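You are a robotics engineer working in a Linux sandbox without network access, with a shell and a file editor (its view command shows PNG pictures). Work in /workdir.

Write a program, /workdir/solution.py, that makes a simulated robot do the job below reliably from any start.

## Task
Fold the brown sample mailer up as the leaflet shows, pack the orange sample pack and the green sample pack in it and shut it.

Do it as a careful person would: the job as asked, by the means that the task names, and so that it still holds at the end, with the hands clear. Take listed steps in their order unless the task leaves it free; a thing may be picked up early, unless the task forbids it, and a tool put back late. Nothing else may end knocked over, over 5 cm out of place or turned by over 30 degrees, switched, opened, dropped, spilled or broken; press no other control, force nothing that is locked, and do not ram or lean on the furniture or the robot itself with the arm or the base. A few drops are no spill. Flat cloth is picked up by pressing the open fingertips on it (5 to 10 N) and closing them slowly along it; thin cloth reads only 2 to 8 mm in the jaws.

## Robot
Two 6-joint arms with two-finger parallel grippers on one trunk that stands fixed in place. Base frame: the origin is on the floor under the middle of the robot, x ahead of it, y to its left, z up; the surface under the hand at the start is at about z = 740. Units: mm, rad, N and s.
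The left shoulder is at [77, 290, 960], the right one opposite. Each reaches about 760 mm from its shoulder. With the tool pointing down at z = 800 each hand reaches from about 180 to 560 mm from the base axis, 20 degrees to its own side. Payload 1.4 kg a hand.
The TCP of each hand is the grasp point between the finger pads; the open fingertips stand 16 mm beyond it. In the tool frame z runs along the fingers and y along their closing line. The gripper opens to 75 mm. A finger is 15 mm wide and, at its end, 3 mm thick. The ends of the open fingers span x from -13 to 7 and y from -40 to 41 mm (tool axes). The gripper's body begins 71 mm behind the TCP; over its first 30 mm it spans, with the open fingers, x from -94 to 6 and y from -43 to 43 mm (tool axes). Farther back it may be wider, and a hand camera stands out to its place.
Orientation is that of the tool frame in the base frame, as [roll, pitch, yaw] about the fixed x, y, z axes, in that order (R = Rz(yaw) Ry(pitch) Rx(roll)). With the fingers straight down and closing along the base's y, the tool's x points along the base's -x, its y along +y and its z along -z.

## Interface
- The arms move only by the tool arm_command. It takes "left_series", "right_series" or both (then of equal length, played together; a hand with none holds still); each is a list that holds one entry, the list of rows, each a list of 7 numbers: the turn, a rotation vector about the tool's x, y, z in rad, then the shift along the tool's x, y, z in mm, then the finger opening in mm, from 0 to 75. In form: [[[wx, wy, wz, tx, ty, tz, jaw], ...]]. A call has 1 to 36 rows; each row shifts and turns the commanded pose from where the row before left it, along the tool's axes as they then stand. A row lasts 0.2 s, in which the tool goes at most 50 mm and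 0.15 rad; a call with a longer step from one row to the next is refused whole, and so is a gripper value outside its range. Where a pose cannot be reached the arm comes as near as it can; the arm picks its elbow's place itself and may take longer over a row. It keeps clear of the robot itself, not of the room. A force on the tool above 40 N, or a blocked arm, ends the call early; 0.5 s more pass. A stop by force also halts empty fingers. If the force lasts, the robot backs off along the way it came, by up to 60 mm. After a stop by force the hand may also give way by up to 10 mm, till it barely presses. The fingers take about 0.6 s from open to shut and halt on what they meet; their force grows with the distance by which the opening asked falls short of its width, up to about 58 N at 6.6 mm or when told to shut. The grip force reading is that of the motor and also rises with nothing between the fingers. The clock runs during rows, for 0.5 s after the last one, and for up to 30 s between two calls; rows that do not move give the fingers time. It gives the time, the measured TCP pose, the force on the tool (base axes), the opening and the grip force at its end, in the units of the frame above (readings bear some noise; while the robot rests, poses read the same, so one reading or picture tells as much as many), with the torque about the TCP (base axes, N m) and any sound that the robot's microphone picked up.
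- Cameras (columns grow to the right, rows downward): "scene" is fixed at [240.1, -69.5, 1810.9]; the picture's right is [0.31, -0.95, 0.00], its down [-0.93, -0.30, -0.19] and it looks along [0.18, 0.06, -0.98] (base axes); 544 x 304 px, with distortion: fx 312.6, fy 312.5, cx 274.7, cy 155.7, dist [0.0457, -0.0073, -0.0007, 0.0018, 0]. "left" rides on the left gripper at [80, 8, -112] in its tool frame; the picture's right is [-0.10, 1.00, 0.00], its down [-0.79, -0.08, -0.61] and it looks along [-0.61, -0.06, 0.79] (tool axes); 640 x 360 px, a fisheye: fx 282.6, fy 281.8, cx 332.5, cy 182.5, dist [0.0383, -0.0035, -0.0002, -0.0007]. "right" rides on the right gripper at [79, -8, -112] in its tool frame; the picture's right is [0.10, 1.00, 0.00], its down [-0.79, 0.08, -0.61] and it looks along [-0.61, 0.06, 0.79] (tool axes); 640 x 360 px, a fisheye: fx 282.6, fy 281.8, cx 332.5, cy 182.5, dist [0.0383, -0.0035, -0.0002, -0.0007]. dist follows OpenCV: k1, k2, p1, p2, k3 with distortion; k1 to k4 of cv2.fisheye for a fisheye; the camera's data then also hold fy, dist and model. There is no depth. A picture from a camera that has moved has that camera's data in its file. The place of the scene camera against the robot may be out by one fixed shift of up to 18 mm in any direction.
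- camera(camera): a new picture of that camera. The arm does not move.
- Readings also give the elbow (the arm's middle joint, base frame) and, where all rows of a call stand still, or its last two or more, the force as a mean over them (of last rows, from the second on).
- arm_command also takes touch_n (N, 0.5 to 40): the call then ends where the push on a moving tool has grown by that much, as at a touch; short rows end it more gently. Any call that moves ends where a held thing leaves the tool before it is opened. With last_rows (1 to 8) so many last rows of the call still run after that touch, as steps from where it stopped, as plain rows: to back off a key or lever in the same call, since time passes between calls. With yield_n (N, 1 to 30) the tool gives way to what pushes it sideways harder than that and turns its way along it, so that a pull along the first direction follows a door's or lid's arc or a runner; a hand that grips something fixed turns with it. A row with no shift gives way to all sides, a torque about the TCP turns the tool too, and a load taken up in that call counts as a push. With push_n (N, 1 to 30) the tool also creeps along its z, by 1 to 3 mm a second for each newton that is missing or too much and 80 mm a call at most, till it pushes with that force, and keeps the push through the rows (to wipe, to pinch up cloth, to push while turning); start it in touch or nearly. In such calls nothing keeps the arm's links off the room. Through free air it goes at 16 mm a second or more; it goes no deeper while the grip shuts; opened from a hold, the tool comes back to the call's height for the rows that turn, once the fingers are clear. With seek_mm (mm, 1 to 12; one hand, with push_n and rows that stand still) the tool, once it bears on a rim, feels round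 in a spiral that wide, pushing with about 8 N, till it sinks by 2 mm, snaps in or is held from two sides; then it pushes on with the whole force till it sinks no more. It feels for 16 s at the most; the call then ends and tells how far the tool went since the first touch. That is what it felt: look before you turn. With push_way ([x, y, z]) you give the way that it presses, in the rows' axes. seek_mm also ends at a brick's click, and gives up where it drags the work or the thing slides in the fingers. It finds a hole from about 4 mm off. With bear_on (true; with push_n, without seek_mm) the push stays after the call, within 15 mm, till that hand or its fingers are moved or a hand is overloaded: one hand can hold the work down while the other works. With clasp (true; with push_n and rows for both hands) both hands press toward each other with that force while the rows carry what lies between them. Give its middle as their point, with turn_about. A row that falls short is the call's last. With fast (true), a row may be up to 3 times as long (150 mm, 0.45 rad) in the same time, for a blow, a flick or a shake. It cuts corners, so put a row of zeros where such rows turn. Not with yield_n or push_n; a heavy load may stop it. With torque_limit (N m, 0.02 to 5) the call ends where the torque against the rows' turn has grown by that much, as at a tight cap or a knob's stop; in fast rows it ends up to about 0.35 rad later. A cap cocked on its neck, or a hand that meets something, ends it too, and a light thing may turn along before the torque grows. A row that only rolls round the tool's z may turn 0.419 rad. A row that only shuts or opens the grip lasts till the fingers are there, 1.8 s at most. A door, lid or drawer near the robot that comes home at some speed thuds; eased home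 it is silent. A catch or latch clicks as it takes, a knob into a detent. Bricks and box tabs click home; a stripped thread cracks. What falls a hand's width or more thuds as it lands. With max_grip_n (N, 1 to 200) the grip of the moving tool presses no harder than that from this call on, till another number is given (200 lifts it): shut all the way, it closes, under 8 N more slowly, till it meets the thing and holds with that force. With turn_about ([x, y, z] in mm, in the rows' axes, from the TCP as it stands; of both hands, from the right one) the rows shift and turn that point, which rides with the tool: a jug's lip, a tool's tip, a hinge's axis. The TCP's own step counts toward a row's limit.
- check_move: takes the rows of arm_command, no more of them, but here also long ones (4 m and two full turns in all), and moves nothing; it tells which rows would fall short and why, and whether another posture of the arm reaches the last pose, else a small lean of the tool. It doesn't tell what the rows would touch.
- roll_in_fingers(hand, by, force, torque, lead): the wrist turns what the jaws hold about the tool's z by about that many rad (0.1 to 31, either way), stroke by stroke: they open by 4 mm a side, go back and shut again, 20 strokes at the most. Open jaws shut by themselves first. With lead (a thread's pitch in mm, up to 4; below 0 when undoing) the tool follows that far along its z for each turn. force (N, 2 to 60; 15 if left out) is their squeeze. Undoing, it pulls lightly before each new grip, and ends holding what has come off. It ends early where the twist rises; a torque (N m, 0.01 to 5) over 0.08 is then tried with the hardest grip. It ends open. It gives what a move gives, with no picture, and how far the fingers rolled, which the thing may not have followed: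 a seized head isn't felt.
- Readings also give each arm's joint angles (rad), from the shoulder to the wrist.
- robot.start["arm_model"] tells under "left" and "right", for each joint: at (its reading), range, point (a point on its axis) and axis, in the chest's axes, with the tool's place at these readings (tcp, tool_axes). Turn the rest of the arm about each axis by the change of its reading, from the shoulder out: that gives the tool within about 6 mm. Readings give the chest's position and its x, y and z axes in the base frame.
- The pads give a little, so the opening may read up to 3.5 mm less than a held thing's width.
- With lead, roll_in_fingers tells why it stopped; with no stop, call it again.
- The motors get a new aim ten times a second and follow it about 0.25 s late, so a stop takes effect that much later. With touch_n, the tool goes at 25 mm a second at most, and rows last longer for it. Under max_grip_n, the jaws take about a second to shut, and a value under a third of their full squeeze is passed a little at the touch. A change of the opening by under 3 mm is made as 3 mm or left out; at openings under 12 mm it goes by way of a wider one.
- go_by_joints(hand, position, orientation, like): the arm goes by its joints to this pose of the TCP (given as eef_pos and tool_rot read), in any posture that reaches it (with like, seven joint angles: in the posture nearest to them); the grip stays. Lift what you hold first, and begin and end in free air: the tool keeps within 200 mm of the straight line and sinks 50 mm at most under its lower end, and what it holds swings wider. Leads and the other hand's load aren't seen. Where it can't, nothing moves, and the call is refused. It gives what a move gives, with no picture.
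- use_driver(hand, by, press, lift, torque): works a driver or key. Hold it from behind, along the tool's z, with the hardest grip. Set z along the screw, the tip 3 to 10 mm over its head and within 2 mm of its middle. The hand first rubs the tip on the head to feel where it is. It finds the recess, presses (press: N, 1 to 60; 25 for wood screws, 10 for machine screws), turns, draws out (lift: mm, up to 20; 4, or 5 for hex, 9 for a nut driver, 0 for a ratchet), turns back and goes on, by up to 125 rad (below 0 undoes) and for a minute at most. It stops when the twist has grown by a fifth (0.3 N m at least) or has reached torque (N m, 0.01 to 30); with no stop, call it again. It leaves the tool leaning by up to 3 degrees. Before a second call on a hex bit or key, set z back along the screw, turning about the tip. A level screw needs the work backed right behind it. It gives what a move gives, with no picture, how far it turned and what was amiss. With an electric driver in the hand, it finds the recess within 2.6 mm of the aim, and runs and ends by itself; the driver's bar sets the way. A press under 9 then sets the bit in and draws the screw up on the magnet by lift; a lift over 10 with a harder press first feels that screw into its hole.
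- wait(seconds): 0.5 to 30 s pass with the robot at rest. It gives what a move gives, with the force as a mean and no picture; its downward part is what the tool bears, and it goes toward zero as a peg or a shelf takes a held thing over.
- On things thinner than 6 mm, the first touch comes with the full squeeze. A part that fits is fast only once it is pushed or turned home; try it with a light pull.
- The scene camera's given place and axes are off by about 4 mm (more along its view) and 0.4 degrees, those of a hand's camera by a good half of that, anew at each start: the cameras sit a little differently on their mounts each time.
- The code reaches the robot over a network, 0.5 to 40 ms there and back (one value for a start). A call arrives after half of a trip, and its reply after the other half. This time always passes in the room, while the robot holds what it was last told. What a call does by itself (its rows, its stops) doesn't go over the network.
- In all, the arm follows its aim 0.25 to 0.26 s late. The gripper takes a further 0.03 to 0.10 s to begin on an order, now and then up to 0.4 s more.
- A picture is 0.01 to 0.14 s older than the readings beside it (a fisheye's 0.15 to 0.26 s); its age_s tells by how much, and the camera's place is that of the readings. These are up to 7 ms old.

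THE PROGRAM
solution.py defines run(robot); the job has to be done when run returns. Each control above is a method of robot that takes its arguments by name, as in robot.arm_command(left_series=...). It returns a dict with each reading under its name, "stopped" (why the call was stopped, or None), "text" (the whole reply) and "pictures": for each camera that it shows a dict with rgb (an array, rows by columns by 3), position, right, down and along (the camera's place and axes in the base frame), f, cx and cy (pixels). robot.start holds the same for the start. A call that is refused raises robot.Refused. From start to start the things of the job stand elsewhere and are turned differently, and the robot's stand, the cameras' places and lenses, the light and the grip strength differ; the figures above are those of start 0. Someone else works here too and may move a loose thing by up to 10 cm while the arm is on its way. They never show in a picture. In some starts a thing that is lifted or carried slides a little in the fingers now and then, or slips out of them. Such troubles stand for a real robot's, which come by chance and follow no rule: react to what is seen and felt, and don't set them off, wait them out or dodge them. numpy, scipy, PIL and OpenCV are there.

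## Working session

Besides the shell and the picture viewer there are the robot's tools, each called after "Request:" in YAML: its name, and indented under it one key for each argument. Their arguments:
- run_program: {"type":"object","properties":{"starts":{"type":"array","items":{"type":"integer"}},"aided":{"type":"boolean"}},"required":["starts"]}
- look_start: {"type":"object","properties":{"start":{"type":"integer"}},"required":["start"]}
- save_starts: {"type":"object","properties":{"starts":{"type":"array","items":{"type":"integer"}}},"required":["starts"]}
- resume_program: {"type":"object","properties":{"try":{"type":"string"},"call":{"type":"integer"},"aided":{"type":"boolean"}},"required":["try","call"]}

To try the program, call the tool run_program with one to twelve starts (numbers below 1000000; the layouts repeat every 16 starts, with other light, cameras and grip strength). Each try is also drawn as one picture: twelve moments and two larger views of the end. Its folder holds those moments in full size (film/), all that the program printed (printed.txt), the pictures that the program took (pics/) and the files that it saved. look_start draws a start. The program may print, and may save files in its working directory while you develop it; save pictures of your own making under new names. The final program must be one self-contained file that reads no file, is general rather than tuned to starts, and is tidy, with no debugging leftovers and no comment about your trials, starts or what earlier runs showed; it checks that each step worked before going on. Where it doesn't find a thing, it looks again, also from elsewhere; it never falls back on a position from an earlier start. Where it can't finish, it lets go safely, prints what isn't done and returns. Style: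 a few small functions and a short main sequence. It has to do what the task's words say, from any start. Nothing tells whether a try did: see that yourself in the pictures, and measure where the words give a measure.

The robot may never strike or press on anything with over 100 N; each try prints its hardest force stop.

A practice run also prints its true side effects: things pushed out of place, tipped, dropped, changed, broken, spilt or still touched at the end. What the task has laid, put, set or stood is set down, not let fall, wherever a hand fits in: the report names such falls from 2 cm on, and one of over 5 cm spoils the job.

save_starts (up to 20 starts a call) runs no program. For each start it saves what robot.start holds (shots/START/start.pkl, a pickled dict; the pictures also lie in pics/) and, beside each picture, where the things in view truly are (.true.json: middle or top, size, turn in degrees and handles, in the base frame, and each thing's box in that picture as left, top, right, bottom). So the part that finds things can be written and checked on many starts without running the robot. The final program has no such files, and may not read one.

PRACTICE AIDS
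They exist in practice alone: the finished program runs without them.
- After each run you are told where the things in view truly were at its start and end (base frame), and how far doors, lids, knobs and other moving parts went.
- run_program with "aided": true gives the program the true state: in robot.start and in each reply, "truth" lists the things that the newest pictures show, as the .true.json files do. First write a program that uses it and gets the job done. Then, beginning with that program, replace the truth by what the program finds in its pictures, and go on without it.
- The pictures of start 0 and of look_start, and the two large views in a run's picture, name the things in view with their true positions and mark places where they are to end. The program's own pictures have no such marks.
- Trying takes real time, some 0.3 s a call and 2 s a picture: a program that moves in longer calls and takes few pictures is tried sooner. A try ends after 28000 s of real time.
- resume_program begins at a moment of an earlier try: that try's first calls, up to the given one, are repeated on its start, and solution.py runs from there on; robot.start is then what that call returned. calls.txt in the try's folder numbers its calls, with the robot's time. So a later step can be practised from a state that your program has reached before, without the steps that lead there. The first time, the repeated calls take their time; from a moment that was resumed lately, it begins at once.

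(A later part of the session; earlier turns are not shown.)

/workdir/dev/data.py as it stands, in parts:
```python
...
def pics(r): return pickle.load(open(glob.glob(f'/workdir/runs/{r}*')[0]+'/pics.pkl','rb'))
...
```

```bash
cd /workdir && for f in harness.py build.py dry.py p.py tr.py lv.py model.py data.py load.py end.py packs.py tab.py; do echo "=== $f"; cat dev/$f; done; ls dev/v2
```

```text
=== harness.py

# ================= DEV HARNESS
import pickle, base64, traceback
np.set_printoptions(precision=1, suppress=True, linewidth=200)
REF={'left outer wall':(0,98.2),'right outer wall':(0,-98.2),'back wall':(61.5,0),'front wall':(-61.5,0)}
SHORT={'left outer wall':'Lo','left wall top':'Lt','left inner wall':'Li','right outer wall':'Ro','right wall top':'Rt','right inner wall':'Ri','front wall':'F','back wall':'B','left front ear':'LFe','right front ear':'RFe','left back ear':'LBe','right back ear':'RBe','lid':'lid','left lid wing':'Lw','right lid wing':'Rw','tuck flap':'T'}
class Spy:
    def __init__(s, robot, n=0):
        s.r=robot; s.start=robot.start; s.n=n; s.Refused=robot.Refused; s.truth=robot.start.get('truth'); s.pics=[]; s.cell=None; s.log=[]
    def __getattr__(s, name):
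        def f(**kw):
            r=getattr(s.r,name)(**kw); s.n+=1
            if r.get('truth'): s.truth=r['truth']
            for k in r:
                if not k.startswith(('left_','right_','chest','left joints','right joints')) and k not in('time','text','truth','pictures','stops so far') and not k.startswith('stopped in') and r[k] and 'left the tool' not in str(r[k]): print('  [call %d %s: %s]'%(s.n,k,str(r[k])[:62]))
            for l in r.get('text','').split('\n'):
                if 0: print('  [call %d %s]'%(s.n,l[:150]))
            if name=='arm_command': s.log.append(dict(n=s.n,state={k:v for k,v in r.items() if k not in('pictures','text')},told={h:a.told for h,a in s.cell.arms.items()},hands=[k[:-7] for k in kw if 'series' in k]))
            if name=='camera':
                c=s.cell; h=kw['camera']
                s.pics.append(dict(n=s.n,cam=h,pic=r['pictures'][h],truth=r.get('truth'),cell=dump(c)))
            return r
        return f
def dump(c):
    d={k:v for k,v in c.__dict__.items() if k not in('robot','arms','state')}
    return pickle.dumps((d,{h:a.__dict__ for h,a in c.arms.items()},{k:v for k,v in c.state.items() if k not in('pictures','text','truth')}))
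def true_place(truth):
    a=[];b=[]
    for t in truth or []:
        if t['name'][20:] in REF: a.append(REF[t['name'][20:]]); b.append(t['pivot'][:2])
        if t['name']=='brown sample mailer': m=t
    if not truth: return None
    if len(a)<3: return np.array([*m['centre'][:2],m['yaw']+90])
    a=np.array(a)@[1,1j];b=np.array(b)@[1,1j]; w=np.angle(((b-b.mean())*np.conj(a-a.mean())).sum()); c=b.mean()-np.exp(1j*w)*a.mean()
    return np.array([c.real,c.imag,np.degrees(w)])
def angles(c):
    return {SHORT[t['name'][20:]]:t['now'] for t in c.robot.truth or [] if t['name'][20:] in SHORT}
def show(c, label='', hands=(), cams=()):
    for k in cams: c.picture(k)
    A=angles(c); m=[t for t in c.robot.truth or [] if t['name']=='brown sample mailer']
    s='%d %s:'%(c.robot.n,label)
    for h in hands:
        s+=' %s%s e%s f%s g%.0f/%.0f'%(h[0].upper(),c.tip(h)[0],c.tip(h)[0]-c.aim(h)[0],np.round(c.state[h+'_wrist_force']).astype(int),c.state[h+'_finger_gap'],c.state[h+'_grasp_force'])
    if m: s+=' |box %s z%d t%d|'%((true_place(c.robot.truth)-c.place-getattr(c,'gauge',0)),m[0]['centre'][2]-741,m[0]['tilt'])
    print(' '.join(s.split()),' '.join('%s=%d'%(k,A[k]) for k in SHORT.values() if k in A and abs(A[k])>0.9 and (k in ('lid','Lw','Rw','T') or c.angles.get('right inner',0)<80 or abs(A[k]-90)>3)))
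def run_stages(robot, stages, saved=None):
    import contextlib
    with open('log.txt','w') as f, contextlib.redirect_stdout(f): run_stages_(robot,stages,saved)
    print(open('log.txt').read()[-200:])
def run_stages_(robot, stages, saved=None):
    spy=Spy(robot); c=Cell(spy); spy.cell=c; ck={}
    if saved:
        n,blob=pickle.loads(base64.b64decode(saved)); d,arms,st=pickle.loads(blob)
        c.__dict__.update(d); spy.n=n; c.state=st
        for h in arms: c.arms[h].__dict__.update(arms[h])
    try:
        for name in stages:
            print('==',name,'call',spy.n,'t',c.state['time'])
            eval(name if '(' in name else name+'(c)')
            c.state=spy.wait(seconds=0.5)
            ck[name]=(spy.n,dump(c)); show(c,'after '+name)
    except Exception:
        print('\n'.join(l[:160] for l in traceback.format_exc().split('\n') if not l.startswith('    '))[-500:])
    pickle.dump(ck,open('ck.pkl','wb')); pickle.dump(spy.pics,open('pics.pkl','wb')); pickle.dump(spy.log,open('log.pkl','wb'))
def key(n):
    w=n.split(); return {'front':'F','back':'B','tuck':'T'}.get(n,n) if len(w)==1 else w[0][0].upper()+{'front':'Fe','back':'Be','wing':'w','outer':'o','rim':'t','inner':'i'}[w[1]]
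def report_look(c,guess,sup,k):
    c.free=None; T=list({t['name']:t for P in c.robot.pics[-k:] for t in P['truth'] or []}.values()); c.robot.truth=T; A=angles(c)
    print(c.robot.n,'LOOK',c.place.round(),'moved',(c.place-guess[:3]).round(),'s%d'%sup,'err%s'%(true_place(T)-c.place-c.gauge) if T else '',' '.join('%s=%d%s'%(key(n),round(a),'(%d)'%round(A[key(n)]) if key(n) in A and abs(A[key(n)]-a)>(1.2 if n in('front','back') else 4) else '') for n,a in c.angles.items() if abs(a)>4 and (abs(a-90)>6 or n in('front','back','lid','tuck') or 'wing' in n) or abs(A.get(key(n),a)-a)>6))
=== build.py
# usage: build.py [-r rundir stage] stage1 stage2 ...
import sys,glob,pickle,base64,os
a=sys.argv[1:]; saved=None
if a[0]=='-r':
    ck=pickle.load(open(glob.glob(f'runs/{a[1]}*')[0]+'/ck.pkl','rb')); print('resume',os.path.basename(glob.glob(f'runs/{a[1]}*')[0]),'call',ck[a[2]][0])
    saved=base64.b64encode(pickle.dumps(ck[a[2]])).decode(); a=a[3:]
ALL='prepare drag recal inner_pinches front0 back1 back2 front1 earsR earsL true_up rollL latchL rollR latchR packs tuck bend_wings shut home'.split()
if ':' in a[0]: i,j=a[0].split(':'); a=ALL[ALL.index(i or ALL[0]):ALL.index(j or ALL[-1])+1]+a[1:]
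s=''.join(open(f).read() for f in sorted(glob.glob('src/*.py'))+['dev/harness.py','dev/exp.py'])
s+=f'\ndef run(robot):\n    run_stages(robot,{a!r},{saved!r})\n'
compile(s,'solution.py','exec'); open('solution.py','w').write(s)
if not os.environ.get('NODRY'):
    G={'__name__':'x'}; exec(open('dev/dry.py').read(),G); G['dry']([k for k in a if k not in('prepare','recal')],(380,0,0),saved)
=== dry.py
# ideal robot; prints limits and clearances.  usage: dry.py x y yaw stage...
exec(open('/workdir/dev/load.py').read()); exec(open('/workdir/dev/model.py').read()); exec(open('/workdir/dev/exp.py').read())
import collections
GRID={}
for _n,(_,_,_,_o) in PANELS.items():
    _o=np.array(_o,np.float32); _g=[(u,v,1.5) for u in np.arange(-130,305,9.) for v in np.arange(-230,231,9.) if cv2.pointPolygonTest(_o,(u,v),False)>0]
    GRID[_n]=np.r_[np.array(_g).reshape(-1,3),EDGE_POINTS[OWNER==list(PANELS).index(_n)]]
class Fake:
    Refused=Exception; truth=None; n=0; dry=True; cell=None
    def __init__(s):
        s.pose={h:(np.array([290.0,420*SIDE[h],970]),DOWN) for h in SIDE}; s.jaw={h:75 for h in SIDE}; s.t=0; s.start=s.state(); s.worst={}
    def state(s):
        d={'stopped':None,'heard':'click','time':s.t,'text':'','pictures':{k:None for k in('left','right','scene')}}
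        for h in SIDE:
            d[h+'_eef_pos']=s.pose[h][0]; d[h+'_tool_rot']=Rotation.from_matrix(s.pose[h][1]).as_euler('xyz'); d[h+'_finger_gap']=max(15,s.jaw[h]); d[h+'_wrist_force']=[0,0,0]
        return d
    def arm_command(s,**kw):
        hs=[h for h in SIDE if h+'_series' in kw]; s.n+=1; s.t+=0.5; c=s.cell
        P={n:compose(c.frame(),p) for n,p in fold(getattr(c,'angles',{})).items() if n}; X={n:GRID[n]@P[n][1].T+P[n][0] for n in P}; X={n:x for n,x in X.items() if x[:,2].max()>TABLE+8}
        for i in range(len(kw[hs[0]+'_series'][0])):
            s.t+=0.2; w={}
            for h in hs:
                r=kw[h+'_series'][0][i]; s.pose[h]=compose(s.pose[h],(np.array(r[3:6]),turn(r[:3]))); s.jaw[h]=r[6]
                w['body']=min(w.get('body',999),body_gap(SIDE[h],s.pose[h],r[6])); w['room'+h[0]]=joints_for(SIDE[h],s.pose[h])[1]
                true=c.arms[h].last=c.arms[h].aims.pop(0); w['table']=min(w.get('table',999),table_gap(SIDE[h],true,r[6])+6)
                a,b,rad=arm_caps(SIDE[h],true,r[6]); w['tips']=min(w.get('tips',999),a[:4,2].min()-TABLE+9)
                for n,x in X.items():
                    D=segd(a[:,None],b[:,None],x[None],x[None])-rad[:,None]; k=D.min(1).argmin()
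                    w[h[0]+('fin' if k<6 else 'cam' if k in(11,12) else 'body')+':'+n]=D.min()+9
            w['arm']=arm_gap(s.pose['left'],s.jaw['left'],s.pose['right'],s.jaw['right'])
            w['armtrue']=arm_gap(*[x for h in SIDE for x in (getattr(c.arms[h],'last',c.arms[h].aim),s.jaw[h])])
            for k in w: s.worst[k]=min(s.worst.get(k,999),w[k])
        return s.state()
    def wait(s,seconds): s.t+=seconds; return s.state()
    def camera(s,camera): return s.state()
_row=Arm.row
def row(s,pose,jaw,load): s.__dict__.setdefault('aims',[]).append(pose); return _row(s,pose,jaw,load)
Arm.row=row
Cell.settle=lambda *a,**k:None
def show(c,label='',hands=(),cams=()):
    bad={k:int(v)-9*(':' in k)-6*(k=='table') for k,v in c.robot.worst.items() if v<(12 if k[:4]!='room' else 5)}
    if bad: print(label,str(bad).replace("'",''))
    c.robot.worst={}
def angles(c): return collections.defaultdict(float)
def dry(stages,place=None,saved=None):
    c=Cell(Fake()); c.robot.cell=c
    if saved:
        n,blob=pickle.loads(base64.b64decode(saved)); d,arms,st=pickle.loads(blob); c.__dict__.update(d)
        for h in arms: c.arms[h].__dict__.update(arms[h]); c.robot.pose[h]=c.arms[h].told; c.robot.jaw[h]=c.arms[h].jaw
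        c.state=c.robot.state()
    else: c.place=np.array(place,float)
    for name in stages: eval(name if '(' in name else name+'(c)'); show(c,'end '+name)
    print('time',round(c.robot.t))
if __name__=='__main__': dry(sys.argv[4:],sys.argv[1:4])
=== p.py
# p.py run from [to] : log of these stages; true angles only where changed
import sys,re,glob
a=sys.argv[2]; b=sys.argv[3] if len(sys.argv)>3 else a; pat=sys.argv[4] if len(sys.argv)>4 else ''
for d in sorted(glob.glob(f'/workdir/runs/{sys.argv[1]}*')):
    print('#',d.split('/')[-1]); p=q=False; last={}; seen={}
    for l in open(d+'/log.txt'):
        l=l.rstrip()
        if l.startswith('=='):
            n=l.split()[1]
            if n==a: p=True
            elif q: p=False
            if n==b: q=True
            continue
        if ' after ' in l and 'stopped' not in l or 'File' in l or 'Traceback' in l or not l: continue
        l=re.sub(r'-?\d+\.\d*',lambda m:'%d'%round(float(m[0])),l); l=' '.join(l.split()).replace('[ ','[').replace(' ]',']').replace('|box ','|'); l=re.sub(r' z[01] t0','',l); l=re.sub(r' (\||err)\[-?[01] -?[01] 0\]\|?','',l); l=re.sub(r' moved \[-?[01] -?[01] 0\]| g0/[345]\d','',l)
        show=p and re.search(pat,l)
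        def f(m):
            D=seen if 'LOOK' in l else last; k,v=m[1],int(m[2])
            if abs(D.get(k,0)-v)<(1 if k in 'FB' and v>70 and D is last else 3) and not m[3]: return ''
            if show: D[k]=v
            return m[0]
        l=re.sub(r' ([A-Za-z]+)=(-?\d+)(\(-?\d+\))?',f,l)
        if show: print(l[:190])
=== tr.py
# tr.py run lo hi hand : tip (mailer frame) and force after each call
exec(open('/workdir/dev/data.py').read())
r,lo,hi,h=sys.argv[1],int(sys.argv[2]),int(sys.argv[3]),sys.argv[4]; Ps=pics(r)
for l in pickle.load(open(glob.glob(f'/workdir/runs/{r}*')[0]+'/log.pkl','rb')):
    if lo<=l['n']<=hi:
        c=cell_of(([P for P in Ps if P['n']>l['n']] or Ps[-1:])[0]); c.state=l['state']; print(l['n'],c.state['time'],c.tip(h)[0].round(),'told',c.from_base(c.arms[h].true(l['told'][h]))[0].round(),c.state[h+'_wrist_force'],c.state[h+'_finger_gap'],c.state['stopped'] or '')
=== lv.py
# lv.py run n... : pictures with the fitted model (state after the look)
exec(open('/workdir/dev/data.py').read())
Ps=pics(sys.argv[1]); ims=[]
for n in map(int,sys.argv[2:]):
    i=[k for k,P in enumerate(Ps) if P['n']==abs(n)][0]; P=Ps[i]; c=cell_of(P); pic=P['pic']; a=c.arms.get(P['cam']); cam=compose(a.true(a.read(c.state)),a.mount) if a else c.scene
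    im=pic['rgb'][...,::-1].copy()
    if n>0:
        nx=[cell_of(Q) for Q in Ps[i:] if not getattr(cell_of(Q),'free',None)][0]; shape=np.r_[nx.place,[nx.seen.get(k,0) for k in CREASES]]
        shape,(v,)=fit_mailer([(pic,cam,(1,.15))],shape,0,(3,2)); im=draw(pic,v[1],shape); print(n,support(shape,[v]))
    ims.append(cv2.resize(im,(640,360)))
while len(ims)%2: ims.append(ims[0]*0)
cv2.imwrite('/workdir/v/a.png',np.vstack([np.hstack(ims[i:i+2]) for i in range(0,len(ims),2)]))
=== model.py
# ---- offline collision model
CAPS=[(0,1,[0,1,14],[-2,12,-58],4),(0,1,[-5,1,14],[-62,12,-56],4),(0,1,[0,14,-60],[-70,14,-62],10),
   (0,0,[-82,-32,-80],[-82,32,-80],12),(0,0,[-6,-32,-80],[-6,32,-80],12),(0,0,[-82,32,-80],[-6,32,-80],12),(0,0,[-82,-32,-80],[-6,-32,-80],12),
   (0,0,[-44,0,-100],[-44,0,-166],31),(0,0,[84,-8,-118],[84,8,-118],14),(0,0,[-20,0,-125],[80,0,-120],5),
   (1,0,[5.7,-7,6.6],[7,1,-9],43.5),(1,0,[45,0,-6],[72,0,72.5],33),(1,0,[0,0,0],[77,0,0],33),(2,0,[31,0,60],[240,0,67],40)]
ISHAND=np.array([c[0]==0 for c in CAPS for _ in range(1+c[1])])
def arm_caps(side,pose,jaw):
    q=joints_for(side,pose)[0]; _,pts,_=chain(side,q)
    r3 = rz(-side * q[0]) @ ry(q[1]) @ ry(q[2] - 90); F=[pose,(pts[3],r3@ry(q[3])),(pts[2],r3)]
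    a=[];b=[];r=[]
    for f,fin,p,q_,rad in CAPS:
        for s in ((1,-1) if fin else (1,)):
            off=np.array([0,s*jaw/2*fin,0]); a.append(F[f][0]+F[f][1]@(np.multiply(p,[1,s,1])+off)); b.append(F[f][0]+F[f][1]@(np.multiply(q_,[1,s,1])+off)); r.append(rad)
    return np.array(a),np.array(b),np.array(r)
def segd(p,q,r,s):
    d1=q-p;d2=s-r;w=p-r; a=(d1*d1).sum(-1)+1e-9;e=(d2*d2).sum(-1)+1e-9;f=(d2*w).sum(-1);c=(d1*w).sum(-1);b=(d1*d2).sum(-1)
    u=np.clip((b*f-c*e)/(a*e-b*b+1e-6),0,1); t=np.clip((b*u+f)/e,0,1); u=np.clip((b*t-c)/a,0,1)
    return norm(w+d1*u[...,None]-d2*t[...,None],axis=-1)
def arm_gap(pl,jl,pr,jr):
    a,b,r=arm_caps(1,pl,jl); c,d,_=arm_caps(-1,pr,jr)
    D=segd(a[:,None],b[:,None],c[None],d[None])-r[:,None]-r-8*(ISHAND[:,None]^ISHAND[None])
    return D.min()
def body_gap(side,pose,jaw):
    a,b,r=arm_caps(side,pose,jaw); X=np.r_[a,b]; dx=X[:,0]-163; dz=np.maximum(X[:,2]-861,810-X[:,2])
    return (np.hypot(np.maximum(dx,0),np.maximum(dz,0))+np.minimum(np.maximum(dx,dz),0)-np.r_[r,r]).min()-6
def table_gap(side,pose,jaw):
    a,b,r=arm_caps(side,pose,jaw); return (np.minimum(a[:,2],b[:,2])-r)[4:].min()-TABLE
=== data.py
exec(open('/workdir/dev/load.py').read()); exec(open('/workdir/dev/harness.py').read())
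import sys,glob
def cell_of(P):
    d,arms,st=pickle.loads(P['cell']); c=Cell.__new__(Cell); c.__dict__.update(d); c.state=st; c.arms={}
    for h in arms: a=Arm.__new__(Arm); a.__dict__.update(arms[h]); c.arms[h]=a
    return c
def pics(r): return pickle.load(open(glob.glob(f'/workdir/runs/{r}*')[0]+'/pics.pkl','rb'))
def key(n):
    w=n.split(); return {'front':'F','back':'B','tuck':'T'}.get(n,n) if len(w)==1 else w[0][0].upper()+{'front':'Fe','back':'Be','wing':'w','outer':'o','rim':'t','inner':'i'}[w[1]]
def looks(r):
    A={}; grp=[]
    for P in pics(r):
        A.update({SHORT[t['name'][20:]]:t['now'] for t in P['truth'] or [] if t['name'][20:] in SHORT})
        c=cell_of(P)
        if getattr(c,'free',None):
            grp.append(P)
            if P['cam']=='scene':
                T=list({t['name']:t for Q in grp for t in Q['truth']}.values())
                yield c,grp,np.r_[true_place(T),[A.get(key(n),0) for n in CREASES]]; grp=[]
def draw(pic,cam,state,sc=1):
    im=cv2.resize(pic['rgb'][...,::-1],None,fx=sc,fy=sc,interpolation=cv2.INTER_CUBIC)
    for u,v in project(pic,cam,folded(state,OWNER,EDGE_POINTS-[0,0,1.5])): cv2.circle(im,(int((u+.5)*sc),int((v+.5)*sc)),0,(255,0,0),-1)
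    for u,v in outline_matches(pic,cam,state,2)[2]: cv2.circle(im,(int((u+.5)*sc),int((v+.5)*sc)),1,(0,0,255),-1)
    return im
=== load.py
import glob,sys,json
for _f in sorted(glob.glob('/workdir/src/*.py'))+['/workdir/dev/harness.py']: exec(compile(open(_f).read(),_f,'exec'))
=== end.py
import sys,glob,cv2,pickle,numpy as np
d=sorted(glob.glob(f'runs/{sys.argv[1]}*'))[0]; im=cv2.imread(d+'/film.png'); cv2.imwrite('v/a.png',im[620:])
L=pickle.load(open(d+'/log.pkl','rb'))
for l in L[-2:]: print(l['n'],{k:v for k,v in l['state'].items() if k.endswith(('pos','force','gap','stopped'))})
=== packs.py
exec(open('/workdir/dev/load.py').read()); exec(open('/workdir/dev/harness.py').read())
import sys,glob
for r in sys.argv[1:]:
    last={}
    for P in pickle.load(open(glob.glob(f'runs/{r}*')[0]+'/pics.pkl','rb')):
        T=P['truth'] or []
        if not any(t['name']=='brown sample mailer' for t in T): continue
        pl=true_place(T)
        for t in T:
            if 'pack' in t['name']:
                x=np.r_[(rz(-pl[2])@(np.array(t['centre'])-[*pl[:2],740])),(t['yaw']-pl[2]+90)%180-90]
                if norm(x-last.get(t['name'],0))>2: print(r,P['n'],t['name'][:5],x); last[t['name']]=x
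=== tab.py
exec(open('/workdir/dev/data.py').read())
def tabs(r):
    for P in pics(r):
        A={SHORT[t['name'][20:]]:t['now'] for t in P['truth'] or [] if t['name'][20:] in SHORT}
        for S,h in(('L','left'),('R','right')):
            if all(S+k in A for k in 'oti') and A[S+'o']+A[S+'t']+A[S+'i']>255 and A[S+'t']>55:
                a=np.radians(np.cumsum([A[S+k] for k in 'oti'])); L=np.array([62.8,7,63]); c=cell_of(P)
                yield P['n'],S,98.2+L@np.cos(a),1.5+L@np.sin(a),A,c.state[h+'_finger_gap'],c.state[h+'_grasp_force'],c.state[h+'_wrist_force'][2]
if __name__=='__main__':
  for r in sys.argv[1:]:
    print('#',r); done=set()
    for n,S,v,z,A,g,f,F in tabs(r):
        if S in done: continue
        print(n,S,'v%.2f z%.2f'%(v,z),'g%.1f/%.0f F%.0f'%(g,f,F),*[A.get(k) for k in (S+'o',S+'t',S+'i',S+'Fe',S+'Be')])
        if z<1.8: done.add(S)
a_geom.py
b_mailer.py
b_vision.py
build.py
c_motion.py
dry.py
exp.py
harness.py
p.py
```

```bash
cd /workdir && ls runs | tail -8 && ls runs/112_start3 && python3 - <<'E'
import pickle
L=pickle.load(open('runs/112_start3/log.pkl','rb'))
for l in L[200:204]: print(l['n'],list(l['state'].keys()))
ck=pickle.load(open('runs/112_start3/ck.pkl','rb')); print({k:v[0] for k,v in ck.items()})
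P=pickle.load(open('runs/112_start3/pics.pkl','rb'))
print(len(P)); 
for t in P[-1]['truth'][:6]: print(t)
E
du -sh runs; df -h . | tail -1; head -20 runs/112_start3/calls.txt
```

```text
108_start6
109_start0
110_start0
111_start0
112_start1
112_start2
112_start3
112_start4
calls.txt
ck.pkl
film
film.png
log.pkl
log.txt
pics
pics.pkl
printed.txt
solution.py
329 ['stopped', 'time', 'left_eef_pos', 'left_tool_rot', 'left_wrist_force', 'left_ft_torque', 'left_finger_gap', 'left_grasp_force', 'left_joint angles', 'left_elbow', 'right_eef_pos', 'right_tool_rot', 'right_wrist_force', 'right_ft_torque', 'right_finger_gap', 'right_grasp_force', 'right_joint angles', 'right_elbow', "left joints allow a turn about the tool's z of", 'chest position', 'chest axes', 'truth']
331 ['stopped', 'time', 'left_eef_pos', 'left_tool_rot', 'left_wrist_force', 'left_mean force', 'left_ft_torque', 'left_finger_gap', 'left_grasp_force', 'left_joint angles', 'left_elbow', 'right_eef_pos', 'right_tool_rot', 'right_wrist_force', 'right_mean force', 'right_ft_torque', 'right_finger_gap', 'right_grasp_force', 'right_joint angles', 'right_elbow', "left joints allow a turn about the tool's z of", 'chest position', 'chest axes', 'truth']
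334 ['stopped', 'time', 'left_eef_pos', 'left_tool_rot', 'left_wrist_force', 'left_ft_torque', 'left_finger_gap', 'left_grasp_force', 'left_joint angles', 'left_elbow', 'right_eef_pos', 'right_tool_rot', 'right_wrist_force', 'right_ft_torque', 'right_finger_gap', 'right_grasp_force', 'right_joint angles', 'right_elbow', "left joints allow a turn about the tool's z of", 'chest position', 'chest axes', 'truth']
335 ['stopped', 'time', 'left_eef_pos', 'left_tool_rot', 'left_wrist_force', 'left_ft_torque', 'left_finger_gap', 'left_grasp_force', 'left_joint angles', 'left_elbow', 'right_eef_pos', 'right_tool_rot', 'right_wrist_force', 'right_ft_torque', 'right_finger_gap', 'right_grasp_force', 'right_joint angles', 'right_elbow', "left joints allow a turn about the tool's z of", 'chest position', 'chest axes', 'truth']
{'prepare': 74, 'drag': 93, 'recal': 137, 'inner_pinches': 177, 'front0': 198, 'back1': 212, 'back2': 232, 'front1': 264, 'earsR': 288, 'earsL': 319, 'true_up': 345, 'rollL': 364, 'latchL': 397, 'rollR': 416, 'latchR': 446, 'packs': 514, 'tuck': 550, 'bend_wings': 596, 'shut': 632}
224
{'name': 'brown sample mailer', 'centre': [351.0, 33.0, 795.0], 'size': [196.0, 123.0, 3.0], 'yaw': -90.0, 'tilt': 62, 'foot_top_z': [740.0, 850.0]}
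{'name': 'orange sample pack', 'centre': [381.0, 40.0, 767.0], 'size': [100.0, 45.0, 19.0], 'yaw': 90.0, 'tilt': 68, 'foot_top_z': [743.0, 792.0]}
{'name': 'brown sample mailer inside', 'top': [355.0, 33.0, 792.0], 'size': [152.0, 96.0], 'yaw': -90.0}
{'name': 'green sample pack', 'centre': [358.0, 30.0, 807.0], 'size': [100.0, 45.0, 19.0], 'yaw': 90.0, 'tilt': 62, 'foot_top_z': [782.0, 831.0]}
{'name': 'brown sample mailer tuck flap', 'centre': [402.0, 33.0, 849.0], 'handles': [[406.0, 33.0, 829.0]], 'moves': 'turns', 'axis': [0.0, -1.0, 0.0], 'pivot': [396.0, 33.0, 876.0], 'now': 172.0, 'shut_open': [90.0, 0.0]}
{'name': 'brown sample mailer front wall', 'centre': [351.0, 33.0, 864.0], 'moves': 'turns', 'axis': [0.0, 1.0, 0.0], 'pivot': [323.0, 33.0, 850.0], 'now': 91.2, 'shut_open': [90.0, 0.0]}
4.6G	runs
/dev/vda        252G  6.0G   76G   8% /
1 4.2 s arm_command
2 4.3 s camera
3 4.6 s camera
4 7.0 s arm_command
5 7.0 s camera
6 9.2 s arm_command
7 9.2 s camera
8 11.1 s arm_command
9 11.2 s camera
10 15.2 s arm_command
11 15.2 s camera
12 19.1 s arm_command
13 19.2 s camera
14 22.4 s arm_command
15 22.4 s camera
16 24.4 s arm_command
17 24.4 s camera
18 26.9 s arm_command
19 27.0 s camera
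20 29.3 s arm_command
```

```bash
cd /workdir && python3 - <<'E'
import pickle
L=pickle.load(open('runs/112_start3/log.pkl','rb'))
for l in L[-40:-20]: print(l['n'],[(t['name'][20:],t.get('now')) for t in l['state']['truth'] if t['name'][20:] in('lid','tuck flap')], len(l['state']['truth']))
E
grep -n "^def \|^    [a-z_]*(c)" dev/v2/exp.py | head -80
```

```text
551 [('tuck flap', 58.2)] 16
555 [('lid', 2.2), ('tuck flap', 58.2)] 16
556 [('lid', 2.2), ('tuck flap', 58.2)] 16
557 [('lid', 2.2), ('tuck flap', 58.2)] 16
558 [('lid', 2.1), ('tuck flap', 58.2)] 16
560 [('lid', 1.2), ('tuck flap', 58.2)] 16
561 [('lid', 1.8), ('tuck flap', 58.2)] 16
565 [('lid', 2.5), ('tuck flap', 58.2)] 16
566 [('lid', 2.3), ('tuck flap', 58.2)] 16
567 [('lid', 2.2), ('tuck flap', 58.2)] 16
570 [('lid', 2.1), ('tuck flap', 58.2)] 16
571 [('lid', 2.2), ('tuck flap', 58.2)] 16
574 [('lid', 1.6), ('tuck flap', 58.2)] 16
578 [('lid', 3.0), ('tuck flap', 58.2)] 16
579 [('lid', 2.9), ('tuck flap', 58.2)] 16
580 [('lid', 2.6), ('tuck flap', 58.2)] 16
583 [('lid', 2.6), ('tuck flap', 58.2)] 16
584 [('lid', 0.7), ('tuck flap', 58.3)] 16
590 [('lid', -0.9)] 16
597 [('tuck flap', 58.3), ('lid', -0.9)] 16
2:def begin(c): recal(c)
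3:def sn(a): return np.sin(np.radians(a))
4:def cs(a): return np.cos(np.radians(a))
5:def hold(c,h,u,v,R,f=20,j=0,z=3,high=100):
8:def up(c,h,z=100):
11:def pinch(c,h,name,crease,az,L,yaw,pitch,top,need,f=24):
26:def back1(c):
36:def back2(c,top=164,a=80):
42:def inner_pinches(c):
44:def ears(c,h): look(c,h); ear(c,h,-1); ear(c,h,1)
45:def front0(c): pinch(c,'right','front',(-61.5,35),180,62.5,90,-14,45,17)
46:def front1(c,top=156):
59:def roll(c,h):
62:def roll_path(s,pts,u=20):
64:def anchor(c,h):
66:def flap(s,a,r,u=-3,pitch=-22): return at([u,s*(101+r*cs(a)),r*sn(a)],tool(0,pitch,-s*np.interp(a,[0,30,90],[47,50,30])))
67:def sweep(c,h):
70:def dwell(c,t=8): c.state=c.robot.wait(seconds=t)
71:def fork(a,jaw=26,v=70,r=140,B=None,lag=8):
75:def lidgrip(B,a,jaw=0,f=0,v=68,d=77,lean=28):
78:def be(s,end,e,r=42,off=0,dv=0,z=None):
81:def ear(c,h,end,top=162):
89:def square(c,h):
93:def ease(c,h,end,to=87.8):
97:def latch(c,h):
113:def astride(s,z,f,j,out=0): return np.array([24,(101-max(j,10)/2 if not out else 91+max(j,10)/2)*s,z]),tool(0,-47),j,np.array([0,out*s,-f,0,0,0.])
114:def release(c,h):
116:def stow(c,h):
130:def on_lid(a,along,v,n=0): return np.array([62.5+along*cs(a)-n*sn(a),v,64.6+along*sn(a)+n*cs(a)])
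131:def tuckgrip(s,a,t,jaw=0,v=62,d=36,lean=35): return on_lid(a,119.4+d*cs(t-a),v*s,d*sn(t-a)),ry(-t)@tool(0,lean,-90*s),jaw,FREE
132:def bend_tuck(c,h='right',top=168,to=108):
139:def both(c,stops,speed=100,rest=0,**k): c.play({h:c.line(h,stops(s),speed) for h,s in SIDE.items()},rest,**k)
140:def clamp(c,h):
142:def unclamp(c,h):
144:def carry(c,h,to):
146:def winggrip(s,a,W,jaw=0,d=36,along=62):
148:def peek(c,label):
152:def bend_wings(c,top=118,gap=19):
153:    look(c); a=c.angles['back']+c.angles['lid']; H=list(SIDE); P=wingpush
161:def corner(a,T=108,wide=0,v=-5):
165:def shut(c):
166:    look(c); a=c.angles['back']+c.angles['lid']; h='right'; L=ry(15)@tool(-88,-40)
173:def wingpush(s,a,v,jaw,n=30,along=65,lean=20): return on_lid(a,along,s*v,n-jaw/2),ry(-a)@tool(0,lean,-90*s),jaw,FREE
174:def home(c):
179:def room(c,h,stop): return joints_for(SIDE[h],c.arms[h].reading_for(c.to_base(*stop[:2])))[1]
180:def take(c,h,pack):
194:def set_aside(c,h):
200:def drag(c,goal=(386,0,0),f=5):
216:def prepare(c):
217:    begin(c)
219:def true_up(c,h='left'):
226:def packs(c): release(c,'right'); release(c,'left'); stow(c,'left'); stow(c,'right')
227:def tuck(c): clamp(c,'left'); carry(c,'left',(388,5,-2)); bend_tuck(c); carry(c,'left',(376,0,-1)); unclamp(c,'left')
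228:def earsR(c): ears(c,'right')
229:def earsL(c): anchor(c,'right'); ears(c,'left')
230:def recal(c):
231:    calibrate(c); c.gauge=true_place(c.robot.truth)-c.place if c.robot.truth else 0; print('gauge',c.gauge)
232:def overbend(c,h,P,end,a,top,flex,most):
239:def rollL(c): sweep(c,'left'); roll(c,'left')
240:def rollR(c): up(c,'right',110); sweep(c,'right'); roll(c,'right')
241:def latchL(c): latch(c,'left')
242:def latchR(c): latch(c,'right')
244:def see_pack(c,h):
248:def seek_pack(c,h):
253:def holds(c,h): return c.state[h+'_finger_gap']>14 or getattr(c.robot.__class__,'dry',0)
```

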